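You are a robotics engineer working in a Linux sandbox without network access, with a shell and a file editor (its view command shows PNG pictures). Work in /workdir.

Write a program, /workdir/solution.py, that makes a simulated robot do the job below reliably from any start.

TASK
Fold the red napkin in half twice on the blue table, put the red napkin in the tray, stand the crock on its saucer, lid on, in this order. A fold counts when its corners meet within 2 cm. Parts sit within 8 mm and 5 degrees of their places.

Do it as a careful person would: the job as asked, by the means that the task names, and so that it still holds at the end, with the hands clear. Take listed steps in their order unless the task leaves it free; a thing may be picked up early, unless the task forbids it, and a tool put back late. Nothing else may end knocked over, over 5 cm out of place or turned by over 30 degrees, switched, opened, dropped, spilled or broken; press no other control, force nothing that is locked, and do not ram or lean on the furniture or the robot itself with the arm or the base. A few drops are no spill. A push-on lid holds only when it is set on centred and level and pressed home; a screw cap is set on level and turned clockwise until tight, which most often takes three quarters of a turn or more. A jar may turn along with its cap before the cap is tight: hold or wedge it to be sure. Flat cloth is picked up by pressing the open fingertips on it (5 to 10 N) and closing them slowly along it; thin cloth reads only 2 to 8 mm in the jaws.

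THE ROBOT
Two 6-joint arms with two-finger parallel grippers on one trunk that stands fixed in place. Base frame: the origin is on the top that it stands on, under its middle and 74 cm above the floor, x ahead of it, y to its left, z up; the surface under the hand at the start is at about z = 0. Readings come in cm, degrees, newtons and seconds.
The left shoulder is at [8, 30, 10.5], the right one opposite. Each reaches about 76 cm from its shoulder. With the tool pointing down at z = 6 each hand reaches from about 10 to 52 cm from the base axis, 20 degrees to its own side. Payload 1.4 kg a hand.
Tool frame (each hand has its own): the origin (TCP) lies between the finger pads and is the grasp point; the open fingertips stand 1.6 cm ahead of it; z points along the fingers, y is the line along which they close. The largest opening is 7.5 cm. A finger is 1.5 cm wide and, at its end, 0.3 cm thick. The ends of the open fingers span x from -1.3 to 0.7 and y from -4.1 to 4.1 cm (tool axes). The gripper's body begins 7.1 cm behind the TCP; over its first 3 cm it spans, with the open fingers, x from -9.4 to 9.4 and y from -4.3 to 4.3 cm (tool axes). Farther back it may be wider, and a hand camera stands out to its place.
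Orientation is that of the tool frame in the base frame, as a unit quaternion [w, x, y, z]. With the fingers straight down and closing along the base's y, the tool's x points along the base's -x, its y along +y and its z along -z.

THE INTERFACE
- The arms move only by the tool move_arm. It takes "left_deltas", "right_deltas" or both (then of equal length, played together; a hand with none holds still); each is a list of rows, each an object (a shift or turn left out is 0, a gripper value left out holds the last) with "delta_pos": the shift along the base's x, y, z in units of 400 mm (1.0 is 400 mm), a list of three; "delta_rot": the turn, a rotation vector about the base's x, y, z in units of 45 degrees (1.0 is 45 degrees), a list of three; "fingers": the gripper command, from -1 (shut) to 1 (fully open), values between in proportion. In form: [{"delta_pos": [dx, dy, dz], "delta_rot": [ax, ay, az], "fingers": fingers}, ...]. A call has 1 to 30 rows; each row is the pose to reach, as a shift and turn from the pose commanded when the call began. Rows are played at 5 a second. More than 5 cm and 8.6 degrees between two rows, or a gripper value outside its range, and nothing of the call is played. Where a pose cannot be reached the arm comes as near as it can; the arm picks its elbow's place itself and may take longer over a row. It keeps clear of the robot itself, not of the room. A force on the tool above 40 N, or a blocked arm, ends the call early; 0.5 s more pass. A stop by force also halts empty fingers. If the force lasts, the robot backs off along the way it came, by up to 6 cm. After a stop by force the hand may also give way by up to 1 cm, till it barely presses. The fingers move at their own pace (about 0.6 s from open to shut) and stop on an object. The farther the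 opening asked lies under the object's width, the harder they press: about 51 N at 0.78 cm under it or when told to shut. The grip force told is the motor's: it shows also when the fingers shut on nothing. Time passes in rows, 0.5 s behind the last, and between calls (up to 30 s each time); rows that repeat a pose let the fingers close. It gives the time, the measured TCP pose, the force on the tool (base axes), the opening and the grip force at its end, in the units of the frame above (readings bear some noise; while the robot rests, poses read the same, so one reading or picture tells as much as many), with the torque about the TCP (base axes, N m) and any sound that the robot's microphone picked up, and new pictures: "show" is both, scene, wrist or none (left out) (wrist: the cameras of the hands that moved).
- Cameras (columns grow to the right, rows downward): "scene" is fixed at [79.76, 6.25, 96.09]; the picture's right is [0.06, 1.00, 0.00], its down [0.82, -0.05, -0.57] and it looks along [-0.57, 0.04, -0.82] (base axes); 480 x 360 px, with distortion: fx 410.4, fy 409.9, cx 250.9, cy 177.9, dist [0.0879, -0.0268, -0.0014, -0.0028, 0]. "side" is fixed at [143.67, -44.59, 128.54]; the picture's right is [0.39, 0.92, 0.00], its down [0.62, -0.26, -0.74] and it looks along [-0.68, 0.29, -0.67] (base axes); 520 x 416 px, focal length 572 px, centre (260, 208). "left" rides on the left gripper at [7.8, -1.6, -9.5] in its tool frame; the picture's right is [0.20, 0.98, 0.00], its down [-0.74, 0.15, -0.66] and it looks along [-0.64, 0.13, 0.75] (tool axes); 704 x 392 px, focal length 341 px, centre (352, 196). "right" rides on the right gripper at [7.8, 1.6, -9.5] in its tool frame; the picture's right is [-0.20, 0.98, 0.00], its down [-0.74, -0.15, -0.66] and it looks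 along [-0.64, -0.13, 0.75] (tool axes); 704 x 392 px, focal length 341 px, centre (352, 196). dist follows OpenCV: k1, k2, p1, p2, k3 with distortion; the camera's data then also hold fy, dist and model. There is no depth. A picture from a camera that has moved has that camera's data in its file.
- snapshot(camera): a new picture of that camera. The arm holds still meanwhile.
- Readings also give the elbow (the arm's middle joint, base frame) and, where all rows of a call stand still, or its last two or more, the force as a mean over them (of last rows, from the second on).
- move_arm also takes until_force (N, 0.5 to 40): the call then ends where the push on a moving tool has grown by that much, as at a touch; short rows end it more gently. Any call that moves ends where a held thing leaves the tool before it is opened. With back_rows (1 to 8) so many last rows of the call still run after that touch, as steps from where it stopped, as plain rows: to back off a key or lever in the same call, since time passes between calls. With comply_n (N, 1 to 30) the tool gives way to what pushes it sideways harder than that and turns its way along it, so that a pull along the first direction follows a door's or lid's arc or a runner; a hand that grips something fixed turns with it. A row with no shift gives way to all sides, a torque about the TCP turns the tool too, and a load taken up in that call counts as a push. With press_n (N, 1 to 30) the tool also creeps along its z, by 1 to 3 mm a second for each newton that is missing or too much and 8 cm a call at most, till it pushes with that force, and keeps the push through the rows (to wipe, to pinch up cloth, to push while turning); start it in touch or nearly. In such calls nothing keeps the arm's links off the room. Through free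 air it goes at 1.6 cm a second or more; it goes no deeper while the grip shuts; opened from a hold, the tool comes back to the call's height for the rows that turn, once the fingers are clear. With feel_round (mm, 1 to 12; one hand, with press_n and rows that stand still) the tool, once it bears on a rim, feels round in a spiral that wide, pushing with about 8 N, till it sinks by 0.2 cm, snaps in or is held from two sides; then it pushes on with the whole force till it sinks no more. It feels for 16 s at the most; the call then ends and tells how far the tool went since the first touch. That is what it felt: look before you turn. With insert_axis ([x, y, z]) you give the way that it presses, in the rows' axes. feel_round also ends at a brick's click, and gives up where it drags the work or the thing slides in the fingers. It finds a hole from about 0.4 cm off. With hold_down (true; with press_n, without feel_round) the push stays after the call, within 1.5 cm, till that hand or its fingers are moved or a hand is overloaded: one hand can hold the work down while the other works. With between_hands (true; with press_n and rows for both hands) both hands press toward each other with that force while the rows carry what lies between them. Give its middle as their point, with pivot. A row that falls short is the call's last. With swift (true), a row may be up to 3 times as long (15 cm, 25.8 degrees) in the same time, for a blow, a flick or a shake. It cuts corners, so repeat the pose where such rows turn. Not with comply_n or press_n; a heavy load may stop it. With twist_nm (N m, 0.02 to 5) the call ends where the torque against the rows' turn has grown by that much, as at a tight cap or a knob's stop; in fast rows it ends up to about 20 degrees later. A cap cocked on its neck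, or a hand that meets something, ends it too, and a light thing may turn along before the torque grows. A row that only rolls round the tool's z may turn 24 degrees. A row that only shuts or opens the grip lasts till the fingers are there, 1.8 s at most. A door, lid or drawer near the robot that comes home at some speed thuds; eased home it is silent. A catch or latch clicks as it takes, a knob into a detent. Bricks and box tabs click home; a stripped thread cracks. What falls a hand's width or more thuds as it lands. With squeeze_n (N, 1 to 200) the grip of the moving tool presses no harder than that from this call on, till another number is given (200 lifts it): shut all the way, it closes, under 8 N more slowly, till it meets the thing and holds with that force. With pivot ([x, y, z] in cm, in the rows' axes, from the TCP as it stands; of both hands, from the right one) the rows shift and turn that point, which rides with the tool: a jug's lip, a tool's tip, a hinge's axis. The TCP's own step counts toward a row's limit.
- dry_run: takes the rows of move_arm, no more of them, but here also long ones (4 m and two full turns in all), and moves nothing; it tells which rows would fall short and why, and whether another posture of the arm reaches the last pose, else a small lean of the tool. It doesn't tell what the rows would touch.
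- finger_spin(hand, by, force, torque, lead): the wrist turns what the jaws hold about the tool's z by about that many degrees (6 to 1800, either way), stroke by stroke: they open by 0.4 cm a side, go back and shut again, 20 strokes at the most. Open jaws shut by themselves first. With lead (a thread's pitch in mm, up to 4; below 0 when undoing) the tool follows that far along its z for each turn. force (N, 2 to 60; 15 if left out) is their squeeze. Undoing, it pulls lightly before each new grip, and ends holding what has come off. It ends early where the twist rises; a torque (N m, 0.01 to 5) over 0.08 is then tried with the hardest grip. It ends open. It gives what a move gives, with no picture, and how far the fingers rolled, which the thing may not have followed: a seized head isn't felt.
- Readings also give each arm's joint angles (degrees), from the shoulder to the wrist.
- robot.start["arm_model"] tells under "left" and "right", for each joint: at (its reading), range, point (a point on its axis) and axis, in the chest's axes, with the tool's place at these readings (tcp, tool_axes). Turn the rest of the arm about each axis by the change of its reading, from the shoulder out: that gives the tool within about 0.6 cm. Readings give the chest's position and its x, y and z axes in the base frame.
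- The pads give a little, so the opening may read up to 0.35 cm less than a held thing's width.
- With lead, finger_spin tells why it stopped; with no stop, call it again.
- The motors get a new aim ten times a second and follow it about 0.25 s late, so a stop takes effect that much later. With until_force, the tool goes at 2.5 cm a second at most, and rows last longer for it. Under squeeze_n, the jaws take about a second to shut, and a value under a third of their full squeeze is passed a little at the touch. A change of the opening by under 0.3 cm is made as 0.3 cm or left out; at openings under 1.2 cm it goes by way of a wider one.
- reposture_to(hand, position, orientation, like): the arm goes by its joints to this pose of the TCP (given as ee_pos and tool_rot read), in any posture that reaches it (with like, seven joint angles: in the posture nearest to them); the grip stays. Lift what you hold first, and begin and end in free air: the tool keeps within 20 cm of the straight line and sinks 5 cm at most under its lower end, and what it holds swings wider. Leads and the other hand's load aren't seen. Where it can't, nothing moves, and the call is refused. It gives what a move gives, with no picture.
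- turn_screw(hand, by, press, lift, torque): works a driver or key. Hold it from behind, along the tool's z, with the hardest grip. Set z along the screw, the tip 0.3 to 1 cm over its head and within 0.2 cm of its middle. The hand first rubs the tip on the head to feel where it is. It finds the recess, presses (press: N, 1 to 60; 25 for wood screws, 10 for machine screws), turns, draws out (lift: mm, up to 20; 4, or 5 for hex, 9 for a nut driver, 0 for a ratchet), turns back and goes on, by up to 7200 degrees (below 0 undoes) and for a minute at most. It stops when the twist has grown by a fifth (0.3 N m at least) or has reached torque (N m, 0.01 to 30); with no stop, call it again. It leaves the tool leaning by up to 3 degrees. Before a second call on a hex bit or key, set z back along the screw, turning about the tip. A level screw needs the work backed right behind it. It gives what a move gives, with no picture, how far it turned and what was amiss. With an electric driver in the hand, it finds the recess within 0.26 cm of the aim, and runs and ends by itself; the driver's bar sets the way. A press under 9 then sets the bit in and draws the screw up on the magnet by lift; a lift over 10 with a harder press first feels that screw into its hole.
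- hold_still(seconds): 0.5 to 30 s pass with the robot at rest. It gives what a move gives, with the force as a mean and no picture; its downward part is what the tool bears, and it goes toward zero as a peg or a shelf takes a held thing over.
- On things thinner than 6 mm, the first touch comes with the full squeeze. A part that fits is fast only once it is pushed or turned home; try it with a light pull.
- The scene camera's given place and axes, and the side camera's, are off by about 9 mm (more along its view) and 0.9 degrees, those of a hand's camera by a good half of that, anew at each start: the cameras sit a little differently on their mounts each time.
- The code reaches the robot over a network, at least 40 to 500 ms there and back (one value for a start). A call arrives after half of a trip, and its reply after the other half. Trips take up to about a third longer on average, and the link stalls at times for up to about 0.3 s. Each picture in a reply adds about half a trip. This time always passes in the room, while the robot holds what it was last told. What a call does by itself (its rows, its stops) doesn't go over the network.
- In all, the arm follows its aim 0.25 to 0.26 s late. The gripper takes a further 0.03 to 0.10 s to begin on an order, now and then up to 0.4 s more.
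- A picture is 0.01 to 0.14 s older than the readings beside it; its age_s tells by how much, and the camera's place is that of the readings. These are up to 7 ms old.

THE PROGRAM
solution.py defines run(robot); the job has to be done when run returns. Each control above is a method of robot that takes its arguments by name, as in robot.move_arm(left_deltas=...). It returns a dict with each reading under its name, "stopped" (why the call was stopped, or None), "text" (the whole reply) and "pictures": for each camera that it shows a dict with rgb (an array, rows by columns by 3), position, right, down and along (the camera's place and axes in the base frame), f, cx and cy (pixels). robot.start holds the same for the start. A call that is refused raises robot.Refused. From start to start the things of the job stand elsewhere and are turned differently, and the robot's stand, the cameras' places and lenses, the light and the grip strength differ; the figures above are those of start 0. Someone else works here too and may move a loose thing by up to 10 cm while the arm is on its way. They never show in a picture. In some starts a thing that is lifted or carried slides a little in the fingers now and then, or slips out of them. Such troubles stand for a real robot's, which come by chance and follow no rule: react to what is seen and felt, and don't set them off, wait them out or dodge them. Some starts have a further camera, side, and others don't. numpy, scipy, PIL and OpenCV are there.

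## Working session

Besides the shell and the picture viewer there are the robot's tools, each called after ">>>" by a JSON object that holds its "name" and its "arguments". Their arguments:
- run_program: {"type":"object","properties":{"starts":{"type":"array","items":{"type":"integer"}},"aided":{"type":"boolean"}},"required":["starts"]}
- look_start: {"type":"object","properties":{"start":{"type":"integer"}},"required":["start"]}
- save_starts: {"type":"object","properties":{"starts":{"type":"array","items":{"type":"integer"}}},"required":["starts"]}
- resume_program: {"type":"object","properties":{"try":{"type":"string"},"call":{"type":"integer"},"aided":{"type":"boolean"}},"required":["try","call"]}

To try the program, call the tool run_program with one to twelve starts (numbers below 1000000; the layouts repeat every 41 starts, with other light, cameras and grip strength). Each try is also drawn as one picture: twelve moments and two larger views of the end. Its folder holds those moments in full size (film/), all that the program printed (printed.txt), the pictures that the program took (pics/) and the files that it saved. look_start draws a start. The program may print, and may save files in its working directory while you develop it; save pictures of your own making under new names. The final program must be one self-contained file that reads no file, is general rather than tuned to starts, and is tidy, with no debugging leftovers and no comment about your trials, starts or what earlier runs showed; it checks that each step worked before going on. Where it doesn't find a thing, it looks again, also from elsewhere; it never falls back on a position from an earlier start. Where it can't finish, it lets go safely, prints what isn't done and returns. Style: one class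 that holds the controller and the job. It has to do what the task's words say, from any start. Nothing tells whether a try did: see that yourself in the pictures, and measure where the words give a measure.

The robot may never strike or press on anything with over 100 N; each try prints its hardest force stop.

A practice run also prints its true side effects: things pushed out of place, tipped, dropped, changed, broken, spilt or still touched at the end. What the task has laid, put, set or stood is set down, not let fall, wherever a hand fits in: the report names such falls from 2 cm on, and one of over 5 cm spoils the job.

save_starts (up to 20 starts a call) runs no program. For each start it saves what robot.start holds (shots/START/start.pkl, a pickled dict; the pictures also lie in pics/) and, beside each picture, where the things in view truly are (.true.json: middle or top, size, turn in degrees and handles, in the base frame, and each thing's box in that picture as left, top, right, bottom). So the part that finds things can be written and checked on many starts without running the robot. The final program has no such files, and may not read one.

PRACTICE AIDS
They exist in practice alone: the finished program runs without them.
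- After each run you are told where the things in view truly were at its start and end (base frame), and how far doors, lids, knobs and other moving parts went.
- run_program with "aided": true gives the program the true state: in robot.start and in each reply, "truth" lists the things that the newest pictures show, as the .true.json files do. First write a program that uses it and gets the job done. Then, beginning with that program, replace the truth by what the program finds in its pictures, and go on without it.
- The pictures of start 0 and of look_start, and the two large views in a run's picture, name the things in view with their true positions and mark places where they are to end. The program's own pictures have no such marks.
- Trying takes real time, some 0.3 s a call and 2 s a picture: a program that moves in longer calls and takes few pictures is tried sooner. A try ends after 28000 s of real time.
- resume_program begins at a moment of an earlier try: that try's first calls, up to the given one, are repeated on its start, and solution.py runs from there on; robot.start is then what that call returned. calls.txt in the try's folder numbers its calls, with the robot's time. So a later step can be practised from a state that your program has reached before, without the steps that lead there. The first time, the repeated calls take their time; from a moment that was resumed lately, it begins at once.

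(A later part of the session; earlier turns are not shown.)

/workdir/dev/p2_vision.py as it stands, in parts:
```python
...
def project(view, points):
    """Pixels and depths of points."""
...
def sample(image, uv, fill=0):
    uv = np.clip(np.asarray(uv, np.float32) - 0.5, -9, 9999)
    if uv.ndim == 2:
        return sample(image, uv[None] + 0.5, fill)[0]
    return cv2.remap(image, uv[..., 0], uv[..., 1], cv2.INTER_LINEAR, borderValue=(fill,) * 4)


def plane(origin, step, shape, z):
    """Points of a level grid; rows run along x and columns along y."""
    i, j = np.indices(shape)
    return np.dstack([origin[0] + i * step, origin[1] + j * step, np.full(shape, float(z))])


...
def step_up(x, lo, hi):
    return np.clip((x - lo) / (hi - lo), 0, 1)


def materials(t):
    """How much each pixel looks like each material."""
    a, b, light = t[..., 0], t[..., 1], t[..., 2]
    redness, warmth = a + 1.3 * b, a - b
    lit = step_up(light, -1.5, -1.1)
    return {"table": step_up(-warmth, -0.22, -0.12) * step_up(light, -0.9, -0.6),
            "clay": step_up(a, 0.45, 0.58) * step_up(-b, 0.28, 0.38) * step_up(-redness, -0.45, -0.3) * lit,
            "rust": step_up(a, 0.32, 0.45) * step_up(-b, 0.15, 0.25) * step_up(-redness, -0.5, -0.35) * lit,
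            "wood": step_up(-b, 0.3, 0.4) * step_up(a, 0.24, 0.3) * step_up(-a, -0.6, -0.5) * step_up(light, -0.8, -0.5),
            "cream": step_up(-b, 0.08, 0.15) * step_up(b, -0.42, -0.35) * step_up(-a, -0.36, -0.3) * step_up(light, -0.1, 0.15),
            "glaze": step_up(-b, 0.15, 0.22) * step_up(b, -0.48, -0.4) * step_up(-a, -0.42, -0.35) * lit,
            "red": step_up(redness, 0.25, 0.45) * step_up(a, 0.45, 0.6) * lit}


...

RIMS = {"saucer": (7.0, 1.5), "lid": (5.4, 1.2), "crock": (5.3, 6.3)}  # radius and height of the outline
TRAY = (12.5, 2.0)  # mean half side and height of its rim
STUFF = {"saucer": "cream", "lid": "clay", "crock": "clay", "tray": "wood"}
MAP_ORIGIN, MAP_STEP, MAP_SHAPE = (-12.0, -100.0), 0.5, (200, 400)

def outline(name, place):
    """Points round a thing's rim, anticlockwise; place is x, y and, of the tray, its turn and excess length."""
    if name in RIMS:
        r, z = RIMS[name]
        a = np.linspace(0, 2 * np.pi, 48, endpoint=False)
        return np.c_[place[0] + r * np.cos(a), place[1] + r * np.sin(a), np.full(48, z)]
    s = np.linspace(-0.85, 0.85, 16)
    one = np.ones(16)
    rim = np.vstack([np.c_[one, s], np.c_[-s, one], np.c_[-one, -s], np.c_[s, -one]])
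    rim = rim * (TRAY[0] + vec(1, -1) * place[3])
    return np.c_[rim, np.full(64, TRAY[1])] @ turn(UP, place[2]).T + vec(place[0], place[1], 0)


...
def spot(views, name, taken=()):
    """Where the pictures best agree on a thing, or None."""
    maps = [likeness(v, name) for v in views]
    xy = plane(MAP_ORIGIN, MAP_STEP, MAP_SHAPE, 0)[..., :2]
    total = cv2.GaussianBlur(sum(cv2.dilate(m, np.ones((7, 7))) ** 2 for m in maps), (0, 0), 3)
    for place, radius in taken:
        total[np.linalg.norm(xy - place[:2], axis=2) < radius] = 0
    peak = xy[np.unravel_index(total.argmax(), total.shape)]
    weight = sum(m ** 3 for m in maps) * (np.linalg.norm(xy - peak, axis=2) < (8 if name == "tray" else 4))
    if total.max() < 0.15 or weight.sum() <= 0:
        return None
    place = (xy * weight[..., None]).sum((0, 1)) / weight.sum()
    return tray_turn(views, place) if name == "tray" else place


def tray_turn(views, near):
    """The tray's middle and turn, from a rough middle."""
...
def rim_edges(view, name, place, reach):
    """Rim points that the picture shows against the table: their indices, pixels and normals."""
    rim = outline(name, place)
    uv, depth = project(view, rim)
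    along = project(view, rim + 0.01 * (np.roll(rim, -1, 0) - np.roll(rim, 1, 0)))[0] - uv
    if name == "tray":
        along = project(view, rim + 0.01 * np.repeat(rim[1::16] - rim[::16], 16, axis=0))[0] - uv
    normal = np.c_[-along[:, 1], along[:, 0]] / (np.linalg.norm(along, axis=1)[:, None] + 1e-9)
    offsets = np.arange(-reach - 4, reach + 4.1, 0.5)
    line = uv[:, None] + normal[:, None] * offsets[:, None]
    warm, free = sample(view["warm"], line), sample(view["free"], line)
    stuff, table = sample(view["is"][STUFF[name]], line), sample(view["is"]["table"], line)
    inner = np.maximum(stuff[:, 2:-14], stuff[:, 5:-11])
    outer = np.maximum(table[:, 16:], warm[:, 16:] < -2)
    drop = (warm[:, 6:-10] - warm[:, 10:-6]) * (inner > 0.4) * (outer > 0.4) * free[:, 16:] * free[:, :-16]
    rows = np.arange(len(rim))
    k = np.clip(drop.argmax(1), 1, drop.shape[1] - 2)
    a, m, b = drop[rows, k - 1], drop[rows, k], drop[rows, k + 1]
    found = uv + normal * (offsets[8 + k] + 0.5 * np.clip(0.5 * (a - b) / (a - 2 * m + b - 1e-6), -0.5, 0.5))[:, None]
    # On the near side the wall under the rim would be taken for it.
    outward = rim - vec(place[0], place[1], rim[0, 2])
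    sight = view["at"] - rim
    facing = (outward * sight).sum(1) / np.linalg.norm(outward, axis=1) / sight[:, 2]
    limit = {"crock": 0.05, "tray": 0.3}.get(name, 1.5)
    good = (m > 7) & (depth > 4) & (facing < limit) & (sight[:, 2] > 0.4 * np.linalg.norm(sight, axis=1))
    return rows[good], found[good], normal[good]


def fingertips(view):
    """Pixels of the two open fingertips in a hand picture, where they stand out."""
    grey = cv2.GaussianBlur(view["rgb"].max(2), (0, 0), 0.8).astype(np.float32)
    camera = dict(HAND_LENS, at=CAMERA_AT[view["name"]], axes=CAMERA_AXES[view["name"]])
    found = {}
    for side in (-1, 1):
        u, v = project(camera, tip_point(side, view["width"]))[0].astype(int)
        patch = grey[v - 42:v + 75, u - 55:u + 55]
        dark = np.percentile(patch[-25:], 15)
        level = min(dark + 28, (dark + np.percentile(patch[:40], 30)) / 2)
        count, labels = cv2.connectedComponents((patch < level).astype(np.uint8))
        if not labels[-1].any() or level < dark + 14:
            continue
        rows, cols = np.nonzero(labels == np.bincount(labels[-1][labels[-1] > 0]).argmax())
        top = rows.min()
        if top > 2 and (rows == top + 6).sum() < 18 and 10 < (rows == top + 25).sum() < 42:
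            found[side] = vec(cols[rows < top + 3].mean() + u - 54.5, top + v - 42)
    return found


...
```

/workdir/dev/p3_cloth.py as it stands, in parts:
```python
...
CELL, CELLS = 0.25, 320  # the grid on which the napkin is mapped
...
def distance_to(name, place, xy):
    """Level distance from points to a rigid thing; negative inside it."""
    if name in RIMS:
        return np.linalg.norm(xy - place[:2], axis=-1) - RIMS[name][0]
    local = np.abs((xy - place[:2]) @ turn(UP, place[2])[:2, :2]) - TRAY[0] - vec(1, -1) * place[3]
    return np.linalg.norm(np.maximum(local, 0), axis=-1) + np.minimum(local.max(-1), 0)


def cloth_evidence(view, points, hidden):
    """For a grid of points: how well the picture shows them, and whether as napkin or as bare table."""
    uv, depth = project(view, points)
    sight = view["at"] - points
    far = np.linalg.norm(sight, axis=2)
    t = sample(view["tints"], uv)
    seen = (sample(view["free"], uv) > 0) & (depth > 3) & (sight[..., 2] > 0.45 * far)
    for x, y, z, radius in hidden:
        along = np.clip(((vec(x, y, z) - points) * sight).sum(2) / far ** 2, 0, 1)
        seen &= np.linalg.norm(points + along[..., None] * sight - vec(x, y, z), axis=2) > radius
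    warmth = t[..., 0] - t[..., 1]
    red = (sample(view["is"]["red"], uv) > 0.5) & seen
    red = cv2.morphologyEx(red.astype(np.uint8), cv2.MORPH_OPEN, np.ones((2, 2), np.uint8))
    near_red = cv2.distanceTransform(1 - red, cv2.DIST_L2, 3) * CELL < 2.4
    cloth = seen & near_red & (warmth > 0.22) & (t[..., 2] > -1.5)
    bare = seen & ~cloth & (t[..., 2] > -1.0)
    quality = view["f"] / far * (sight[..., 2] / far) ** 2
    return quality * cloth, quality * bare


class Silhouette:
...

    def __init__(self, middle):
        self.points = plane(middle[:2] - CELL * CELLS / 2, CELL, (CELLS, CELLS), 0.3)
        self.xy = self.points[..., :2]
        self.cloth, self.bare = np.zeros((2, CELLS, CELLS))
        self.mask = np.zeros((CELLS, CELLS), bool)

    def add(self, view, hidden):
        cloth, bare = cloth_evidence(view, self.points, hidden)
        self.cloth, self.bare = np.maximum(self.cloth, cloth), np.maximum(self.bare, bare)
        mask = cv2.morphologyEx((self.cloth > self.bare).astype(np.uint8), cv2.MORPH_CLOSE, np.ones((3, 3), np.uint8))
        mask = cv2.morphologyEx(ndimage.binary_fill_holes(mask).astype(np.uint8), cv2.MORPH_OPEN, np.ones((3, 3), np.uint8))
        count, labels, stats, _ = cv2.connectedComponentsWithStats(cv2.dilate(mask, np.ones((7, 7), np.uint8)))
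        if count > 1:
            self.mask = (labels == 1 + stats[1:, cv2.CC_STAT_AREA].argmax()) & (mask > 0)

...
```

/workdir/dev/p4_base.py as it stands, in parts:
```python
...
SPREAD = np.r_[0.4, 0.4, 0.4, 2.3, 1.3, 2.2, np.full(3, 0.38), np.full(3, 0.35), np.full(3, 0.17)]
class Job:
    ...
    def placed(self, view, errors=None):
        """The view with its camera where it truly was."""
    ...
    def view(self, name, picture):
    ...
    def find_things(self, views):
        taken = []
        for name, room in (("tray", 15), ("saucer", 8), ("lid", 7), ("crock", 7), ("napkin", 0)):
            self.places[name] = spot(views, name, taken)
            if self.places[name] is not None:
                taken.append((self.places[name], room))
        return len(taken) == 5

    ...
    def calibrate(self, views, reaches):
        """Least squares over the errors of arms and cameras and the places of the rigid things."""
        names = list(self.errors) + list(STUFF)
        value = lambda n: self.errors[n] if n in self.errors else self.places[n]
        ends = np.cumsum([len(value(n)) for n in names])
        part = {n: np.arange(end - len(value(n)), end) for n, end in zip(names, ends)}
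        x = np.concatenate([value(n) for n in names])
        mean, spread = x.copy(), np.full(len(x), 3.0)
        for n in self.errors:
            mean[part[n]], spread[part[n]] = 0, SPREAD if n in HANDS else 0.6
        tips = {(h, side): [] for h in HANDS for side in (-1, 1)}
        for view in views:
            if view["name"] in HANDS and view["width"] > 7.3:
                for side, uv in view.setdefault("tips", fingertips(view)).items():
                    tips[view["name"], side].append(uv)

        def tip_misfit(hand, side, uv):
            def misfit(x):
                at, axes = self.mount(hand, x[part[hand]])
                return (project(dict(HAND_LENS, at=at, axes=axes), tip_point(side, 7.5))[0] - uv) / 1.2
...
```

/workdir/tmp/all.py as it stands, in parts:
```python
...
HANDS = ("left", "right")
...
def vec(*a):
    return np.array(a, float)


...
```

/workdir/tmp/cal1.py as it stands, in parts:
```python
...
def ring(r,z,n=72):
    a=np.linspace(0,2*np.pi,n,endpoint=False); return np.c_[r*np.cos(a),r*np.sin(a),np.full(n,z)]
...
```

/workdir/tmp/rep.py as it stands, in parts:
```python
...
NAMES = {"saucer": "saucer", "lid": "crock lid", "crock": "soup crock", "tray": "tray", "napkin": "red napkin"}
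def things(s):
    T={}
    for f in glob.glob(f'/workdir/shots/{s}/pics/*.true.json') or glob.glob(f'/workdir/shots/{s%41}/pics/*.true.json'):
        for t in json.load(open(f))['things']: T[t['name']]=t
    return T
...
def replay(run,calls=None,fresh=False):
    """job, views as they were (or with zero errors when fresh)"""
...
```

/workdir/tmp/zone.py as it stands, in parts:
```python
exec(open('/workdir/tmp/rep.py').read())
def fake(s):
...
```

```bash
cd /workdir; python3 - <<'E'
def sub(p,*pairs):
    s=open(p).read()
    for a,b in pairs:
        assert a in s,(p,a)
        s=s.replace(a,b)
    open(p,'w').write(s)
sub('dev/p2_vision.py',
('"red": step_up(redness, 0.25, 0.45) * step_up(a, 0.45, 0.6) * lit}','"red": step_up(redness, 0.25, 0.45) * step_up(a, 0.45, 0.6) * step_up(light + a, -1.1, -0.7)}'),
('''RIMS = {"saucer": (7.0, 1.5), "lid": (5.4, 1.2), "crock": (5.3, 6.3)}  # radius and height of the outline
''','''SIZES = {"saucer": (7.0, 1.6), "lid": (5.4, 4.0), "crock": (5.3, 6.5)}  # radius and height
RIMS = {"saucer": (7.0, 1.5), "lid": (5.4, 1.2), "crock": (4.75, 6.5)}  # the same of the edge that is measured
'''),
('''STUFF = {"saucer": "cream", "lid": "clay", "crock": "clay", "tray": "wood"}''','''STUFF = {"saucer": "cream", "lid": "clay", "crock": "glaze", "tray": "wood"}  # what lies inside that edge'''),
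('''    """Points round a thing's rim, anticlockwise; place is x, y and, of the tray, its turn and excess length."""
    if name in RIMS:
        r, z = RIMS[name]
        a = np.linspace(0, 2 * np.pi, 48, endpoint=False)
        return np.c_[place[0] + r * np.cos(a), place[1] + r * np.sin(a), np.full(48, z)]
''','''    """Points round a thing's rim; place is its foot's x, y and z or, of the tray, x, y, turn and excess length."""
    if name in RIMS:
        return ring(place, RIMS[name][0], place[2] + RIMS[name][1])
'''),
('def outline(name, place):','''def ring(middle, radius, z=0.0):
    a = np.linspace(0, 2 * np.pi, 48, endpoint=False)
    return np.c_[middle[0] + radius * np.cos(a), middle[1] + radius * np.sin(a), np.full(48, z)]


def outline(name, place):'''),
('return tray_turn(views, place) if name == "tray" else place','return tray_turn(views, place) if name == "tray" else vec(*place, 0)'),
('"""Rim points that the picture shows against the table: their indices, pixels and normals."""','"""Rim points that the picture shows: their indices, pixels and normals."""'),
('''    warm, free = sample(view["warm"], line), sample(view["free"], line)
    stuff, table = sample(view["is"][STUFF[name]], line), sample(view["is"]["table"], line)
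    inner = np.maximum(stuff[:, 2:-14], stuff[:, 5:-11])
    outer = np.maximum(table[:, 16:], warm[:, 16:] < -2)
''','''    warm, free = sample(view["warm"], line), sample(view["free"], line)
    stuff, table = sample(view["is"][STUFF[name]], line), sample(view["is"]["table"], line)
    inner = np.maximum(stuff[:, 2:-14], stuff[:, 5:-11])
    outer = np.maximum(table[:, 16:], warm[:, 16:] < -2)
    if name == "lid":
        outer = np.maximum(outer, sample(view["is"]["glaze"], line)[:, 16:])
    if name == "crock":
        warm, rust = -60 * sample(view["tints"][..., 0], line), sample(view["is"]["rust"], line)
        outer = np.maximum(rust[:, 10:-6], rust[:, 12:-4])
'''),
('limit = {"crock": 0.05, "tray": 0.3}.get(name, 1.5)','limit = 0.3 if name == "tray" else 1.5'),
('def fingertips(view):','''def measure(views, name, place):
    """A thing's place fitted to its rim in the pictures, from a rough one; None if it is not there."""
    place = np.array(place, float)
    free = 3 if name == "tray" else 2

    def misfit(x):
        rim = outline(name, np.r_[x, place[free:]])
        return np.concatenate([((project(v, rim[k])[0] - uv) * normal).sum(1) for v, k, uv, normal in seen])
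    for reach in (22, 10, 5):
        seen = [(v, *rim_edges(v, name, place, reach)) for v in views]
        if sum(len(s[1]) for s in seen) < 12:
            return None
        fit = optimize.least_squares(misfit, place[:free], loss="cauchy", f_scale=reach / 4)
        place[:free] = fit.x
    snug = np.concatenate([s[1] for s in seen])[np.abs(fit.fun) < 2.5]
    return place if len(set(snug)) >= 14 else None


def fingertips(view):'''))
sub('dev/p3_cloth.py',
('- RIMS[name][0]\n','- SIZES[name][0]\n'),
('''cv2.DIST_L2, 3) * CELL < 2.4
    cloth = seen & near_red & (warmth > 0.22) & (t[..., 2] > -1.5)''','''cv2.DIST_L2, 3) * CELL < 1.9
    cloth = seen & ((red > 0) | near_red & (warmth > 0.2) & (t[..., 1] > -0.36) & (t[..., 2] > -1.5))'''),
('''    def __init__(self, middle):
        self.points = plane(middle[:2] - CELL * CELLS / 2, CELL, (CELLS, CELLS), 0.3)''','''    def __init__(self, middle):
        self.points = plane(middle[:2] - CELL * CELLS / 2, CELL, (CELLS, CELLS), middle[2])'''),
('cv2.dilate(mask, np.ones((7, 7), np.uint8)))\n        if count','cv2.dilate(mask, np.ones((3, 3), np.uint8)))\n        if count'))
sub('dev/p4_base.py',
('''            mean[part[n]], spread[part[n]] = 0, SPREAD if n in HANDS else 0.6
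''','''            mean[part[n]], spread[part[n]] = 0, SPREAD if n in HANDS else 0.6
        spread[[part[n][2] for n in RIMS]] = 0.01
'''))
E
cat > tmp/cal6.py <<'E'
exec(open('/workdir/tmp/rep.py').read())
for s in map(int,sys.argv[1:]):
    j,V=replay(f'011_start{s}',range(22),fresh=True); T=things(s)
    V1=[v for v in V if v['call']<=9]
    if not j.find_things(V1): V1=[v for v in V if v['call']<=12]; j.find_things(V1)
    j.calibrate(V1,(30,14,7)); j.calibrate(V,(14,7,4)); V=[j.placed(v) for v in V if v['name'] in HANDS]
    print(s,*[f"{n} {j.places[n][:2]-T[NAMES[n]]['centre'][:2]}" for n in STUFF], '| measure', *[(lambda m: None if m is None else m[:2]-T[NAMES[n]]['centre'][:2])(measure(V[-4:],n,j.places[n]+0.5*(np.arange(len(j.places[n]))<2))) for n in STUFF])
E
python3 tmp/cal6.py 0 1 2 3 4 5 11 13 18 21 22 34; grep -h "place err" runs/011_start{0,1,2,3,4,5,11,13,18,21,22,34}/log.txt | cut -c19-120
```

```text
0 saucer [-0.07  0.09] lid [-0.1   0.04] crock [-0.01 -0.02] tray [-0.37 -0.22] | measure [-0.02  0.16] [-0.12  0.12] None [-0.34 -0.19]
1 saucer [-0.5  -0.04] lid [-0.22  0.07] crock [-0.18  0.16] tray [ 0.07 -0.3 ] | measure [-1.06  1.08] [-0.23  0.08] None [ 0.06 -0.3 ]
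2 saucer [-0.16 -0.01] lid [-0.13  0.  ] crock [-0.17 -0.14] tray [-0.04 -0.02] | measure [-0.12  0.02] [-0.12  0.06] None [ 0.02 -0.03]
3 saucer [-0.14  0.01] lid [-0.08 -0.06] crock [-0.16  0.01] tray [-0.16  0.09] | measure [-0.11  0.06] [ 0.04 -0.04] [-0.16 -0.02] [-0.08  0.08]
4 saucer [-0.01 -0.03] lid [ 0.06 -0.03] crock [0.02 0.04] tray [-0.09  0.1 ] | measure [ 0.06 -0.07] [ 0.08 -0.05] [ 0.05 -0.01] [-0.05  0.1 ]
5 saucer [-0.14  0.04] lid [-0.15 -0.  ] crock [0.02 0.07] tray [-0.4  -0.08] | measure [-0.1   0.02] [-0.26  0.08] [-0.11 -0.17] [-0.39 -0.01]
11 saucer [-0.11 -0.06] lid [-0.11  0.08] crock [-0.1   0.02] tray [-0.12 -0.08] | measure [-0.06 -0.09] [-0.15  0.1 ] [-0.09 -0.02] [-0.12 -0.08]
13 saucer [ 0.03 -0.23] lid [-0.05 -0.08] crock [ 0.1  -0.14] tray [-0.04  0.1 ] | measure [ 0.11 -0.21] [-0.06 -0.12] [ 0.12 -0.17] [-0.    0.03]
18 saucer [-0.27 -0.07] lid [-0.27 -0.02] crock [-0.38  0.  ] tray [-0.2   0.08] | measure None [-0.27 -0.03] [-0.35  0.03] [-0.18  0.08]
21 saucer [-0.05 -0.13] lid [-0.04 -0.04] crock [-0.12 -0.01] tray [ 0.11 -0.06] | measure [ 0.08 -0.19] [-0.01 -0.2 ] [-0.1   0.01] [ 0.15 -0.03]
22 saucer [-0.23 -0.15] lid [-0.08 -0.24] crock [-0.14 -0.23] tray [-0.25 -0.  ] | measure [-0.19 -0.14] [ 0.01 -0.23] [-0.03 -0.15] [-0.21 -0.01]
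34 saucer [ 0.   -0.07] lid [0.04 0.25] crock [-0.13 -0.05] tray [0.03 0.04] | measure [0. 0.] [0.2  0.47] None [ 0.04 -0.  ]
 saucer [-0.12  0.09] lid [-0.13  0.03] crock [ 0.02 -0.07] tray [-0.3 -0.2] yaw 0.02631793183139369
 saucer [-0.55 -0.  ] lid [-0.17  0.16] crock [-1.34 -0.15] tray [ 0.02 -0.23] yaw -0.1769174642646770
 saucer [-0.19  0.01] lid [-0.13 -0.01] crock [ 0.55 -0.82] tray [-0.1  -0.06] yaw -0.3413765611776974
 saucer [-0.2   0.06] lid [-0.14 -0.11] crock [-0.07  0.15] tray [-0.17  0.06] yaw 0.02708992163872433
 saucer [-0.09 -0.03] lid [ 0.04 -0.03] crock [-1.6  -0.02] tray [-0.08  0.07] yaw 0.09139467204352043
 saucer [-0.16  0.02] lid [-0.19 -0.02] crock [0.11 0.06] tray [-0.32 -0.07] yaw 0.19097296490395915
 saucer [-0.12 -0.04] lid [-0.11  0.07] crock [-0.11  0.  ] tray [-0.1 -0.1] yaw 0.3223784249629874
 saucer [-0.01 -0.23] lid [-0.09 -0.09] crock [ 0.1  -0.14] tray [0.   0.08] yaw 0.3565695971608974
 saucer [-0.26 -0.06] lid [-0.24 -0.03] crock [-0.35 -0.12] tray [-0.21  0.09] yaw -0.0283357782853659
 saucer [-0.12 -0.13] lid [-0.1  -0.12] crock [-0.18  0.16] tray [ 0.09 -0.09] yaw 0.3725269672692007
 saucer [-0.21 -0.12] lid [-0.07 -0.24] crock [-0.03 -0.42] tray [-0.29 -0.02] yaw 0.4528049623701828
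 saucer [-0.04 -0.05] lid [-0.1   0.33] crock [-0.04 -0.46] tray [0.08 0.05] yaw 0.0659183662870422
```

```bash
cd /workdir; ls dev tmp runs | head -120; cat dev/build.sh; wc -l dev/*.py; cat dev/p1_geom.py
```

```text
dev:
a_core.py
b_exp.py
build.sh
dev_tail.py
p1_geom.py
p2_vision.py
p3_cloth.py
p4_base.py
p5_spread.py
res.py
x1.py
x2.py
x3.py
x4.py
x5.py
x6.py
x7.py
xh.py

runs:
003_start0
004_start0
005_start0
006_start0
006_start12
006_start13
006_start7
007_start0
007_start10
007_start6
007_start9
009_start0
009_start1
009_start100
009_start13
009_start18
009_start20
009_start21
009_start22
009_start25
009_start34
009_start59
009_start6
010_start0
010_start1
010_start11
010_start13
010_start18
010_start2
010_start21
010_start22
010_start3
010_start34
010_start4
010_start5
011_start0
011_start1
011_start11
011_start13
011_start18
011_start2
011_start21
011_start22
011_start3
011_start34
011_start4
011_start5
012_start5
013_start5

tmp:
all.py
cal.pkl
cal1.py
cal2.py
cal3.pkl
cal3.py
cal4.py
cal5.py
cal6.py
col.py
fing.py
geo.py
hold.py
lib.py
m.png
maps.py
mkres.py
mont.py
mv.py
ov.py
ov0.png
ov1.png
ov2.png
ov2.py
ov3.png
pic.py
pin.py
reach.py
rep.py
t.py
zone.py
#!/bin/bash
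# build.sh [experiment file]: without an argument the final program
cd /workdir/dev
if [ -z "$1" ]; then cat p[0-9]*.py main.py > ../solution.py; else cat p[0-9]*.py dev_tail.py res.py xh.py "$1" > ../solution.py; fi
python3 -m py_compile ../solution.py && date
   93 dev/a_core.py
   93 dev/b_exp.py
   75 dev/dev_tail.py
  121 dev/p1_geom.py
  236 dev/p2_vision.py
  102 dev/p3_cloth.py
  306 dev/p4_base.py
  151 dev/p5_spread.py
    2 dev/res.py
   26 dev/x1.py
   47 dev/x2.py
   35 dev/x3.py
    4 dev/x4.py
   89 dev/x5.py
  100 dev/x6.py
   51 dev/x7.py
   45 dev/xh.py
 1576 total
import math
import cv2
import numpy as np
from scipy import ndimage, optimize
from scipy.spatial.transform import Rotation

HANDS = ("left", "right")
OTHER = {"left": "right", "right": "left"}
MIRROR = {"left": np.ones(6), "right": np.array([-1.0, 1, 1, 1, -1, -1])}
UP = np.array([0.0, 0.0, 1.0])
DOWN = np.diag([-1.0, 1.0, -1.0])
BASE = {"left": np.array([6.0, 30.0]), "right": np.array([6.0, -30.0])}
# Balls that cover the gripper, its camera and its fingers (tool frame: x, y, z, radius).
GRIPPER = np.array([[-4.4, 0, -16.6, 5.5], [-4.4, 0, -10, 5.5], [3, 0, -12, 3], [9, 0, -11.5, 3],
                    [-2, 0, -4.5, 4.5], [0, 0, 0, 1.6]])
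APART = 5.5  # least gap between the two arms
POLE = np.array([[0, 0, z, 5.0] for z in range(0, 80, 8)])


def vec(*a):
    return np.array(a, float)


def unit(v):
    v = np.asarray(v, float)
    return v / max(np.linalg.norm(v), 1e-9)


def turn(axis, degrees):
    return Rotation.from_rotvec(unit(axis) * math.radians(degrees)).as_matrix()


def rotvec(R):
    return Rotation.from_matrix(R).as_rotvec(degrees=True)


def from_quat(q):
    return Rotation.from_quat([q[1], q[2], q[3], q[0]]).as_matrix()


def to_quat(R):
    q = Rotation.from_matrix(R).as_quat()
    return [float(q[3]), float(q[0]), float(q[1]), float(q[2])]


def heading(v):
    return math.degrees(math.atan2(v[1], v[0]))


def wrap(a, period=360.0):
    return (a + period / 2) % period - period / 2


def tool(yaw, lean=0.0, toward=None):
    """Tool frame turned by yaw about the vertical, its fingers leaning toward a heading."""
    toward = math.radians(yaw if toward is None else toward)
    return turn([math.sin(toward), -math.cos(toward), 0], lean) @ turn(UP, yaw) @ DOWN


def joints(hand, p, R):
    """Base, shoulder, elbow, wrist pitch, wrist yaw and roll angles of a tool pose, or None."""
    x, z = R[:, 0], R[:, 2]
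    w = p - 4.4 * x - 16.63 * z
    az = math.atan2(w[1] - BASE[hand][1], w[0] - BASE[hand][0])
    rad, lat = vec(math.cos(az), math.sin(az), 0), vec(-math.sin(az), math.cos(az), 0)
    pitch = math.atan2(z @ rad, z[2]) % (2 * math.pi)
    r = math.hypot(*(w[:2] - BASE[hand])) - 2.0 - 7.4 * math.sin(pitch)
    h = w[2] - 10.5 - 7.4 * math.cos(pitch)
    c = (r * r + h * h - 26.4 ** 2 - 25.22 ** 2) / (2 * 26.4 * 25.22)
    if abs(c) >= 1:
        return None
    bend = math.acos(c)
    shoulder = math.atan2(r, h) - math.atan2(25.22 * math.sin(bend), 26.4 + 25.22 * math.cos(bend))
    elbow = bend + math.radians(13.76)
    x0 = math.cos(pitch) * rad - math.sin(pitch) * UP
    roll = math.atan2(x @ np.cross(z, x0), x @ x0)
    return np.degrees([az, shoulder, elbow, pitch - shoulder - elbow, math.asin(np.clip(z @ lat, -1, 1)), roll])


def forward(hand, q):
    """Tool pose at the angles that joints() gives."""
    az, shoulder, elbow, wrist, side, roll = np.radians(q)
    rad, lat = vec(math.cos(az), math.sin(az), 0), vec(-math.sin(az), math.cos(az), 0)
    link = lambda a: math.sin(a) * rad + math.cos(a) * UP
    pitch = shoulder + elbow + wrist
    w = vec(*BASE[hand], 10.5) + 2 * rad + 26.4 * link(shoulder)
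    w = w + 25.22 * link(shoulder + elbow - math.radians(13.76)) + 7.4 * link(pitch)
    z = math.cos(side) * link(pitch) + math.sin(side) * lat
    x0 = link(pitch + math.pi / 2)
    x = math.cos(roll) * x0 + math.sin(roll) * np.cross(z, x0)
    return w + 4.4 * x + 16.63 * z, np.column_stack([x, np.cross(z, x), z])


def slack(q):
    """Degrees between joint angles and their nearest limit."""
    return min(140 - abs(q[0]), q[1] + 35, 112 - q[1], q[2] - 30, 170 - q[2],
               87 - abs(q[3]), 85 - abs(q[4]), 117 - abs(q[5]))


def body(hand, q):
    """The arm as balls: rows of x, y, z and radius."""
    az, shoulder, elbow = np.radians(q[:3])
    rad = vec(math.cos(az), math.sin(az), 0)
    link = lambda a: math.sin(a) * rad + math.cos(a) * UP
    s = vec(*BASE[hand], 10.5) + 2 * rad
    e = s + 26.4 * link(shoulder)
    w = e + 25.22 * link(shoulder + elbow - math.radians(13.76))
    p, R = forward(hand, q)
    arm = [s, (s + e) / 2, e, (2 * e + w) / 3, (e + 2 * w) / 3, w]
    return np.vstack([np.c_[arm, np.full(6, 5.5)], np.c_[p + GRIPPER[:, :3] @ R.T, GRIPPER[:, 3]]])


def gap(a, b):
    """Least distance between two sets of balls."""
    return (np.linalg.norm(a[:, None, :3] - b[None, :, :3], axis=2) - a[:, None, 3] - b[None, :, 3]).min()


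def unhindered(hand, q):
    """Whether the arm, in this posture, keeps off its own base and the robot's pole."""
    balls = body(hand, q)
    return gap(balls[7:], np.vstack([balls[:2], [*BASE[hand], 4, 5]])) > -0.7 and gap(balls[2:], POLE) > 3.5
```

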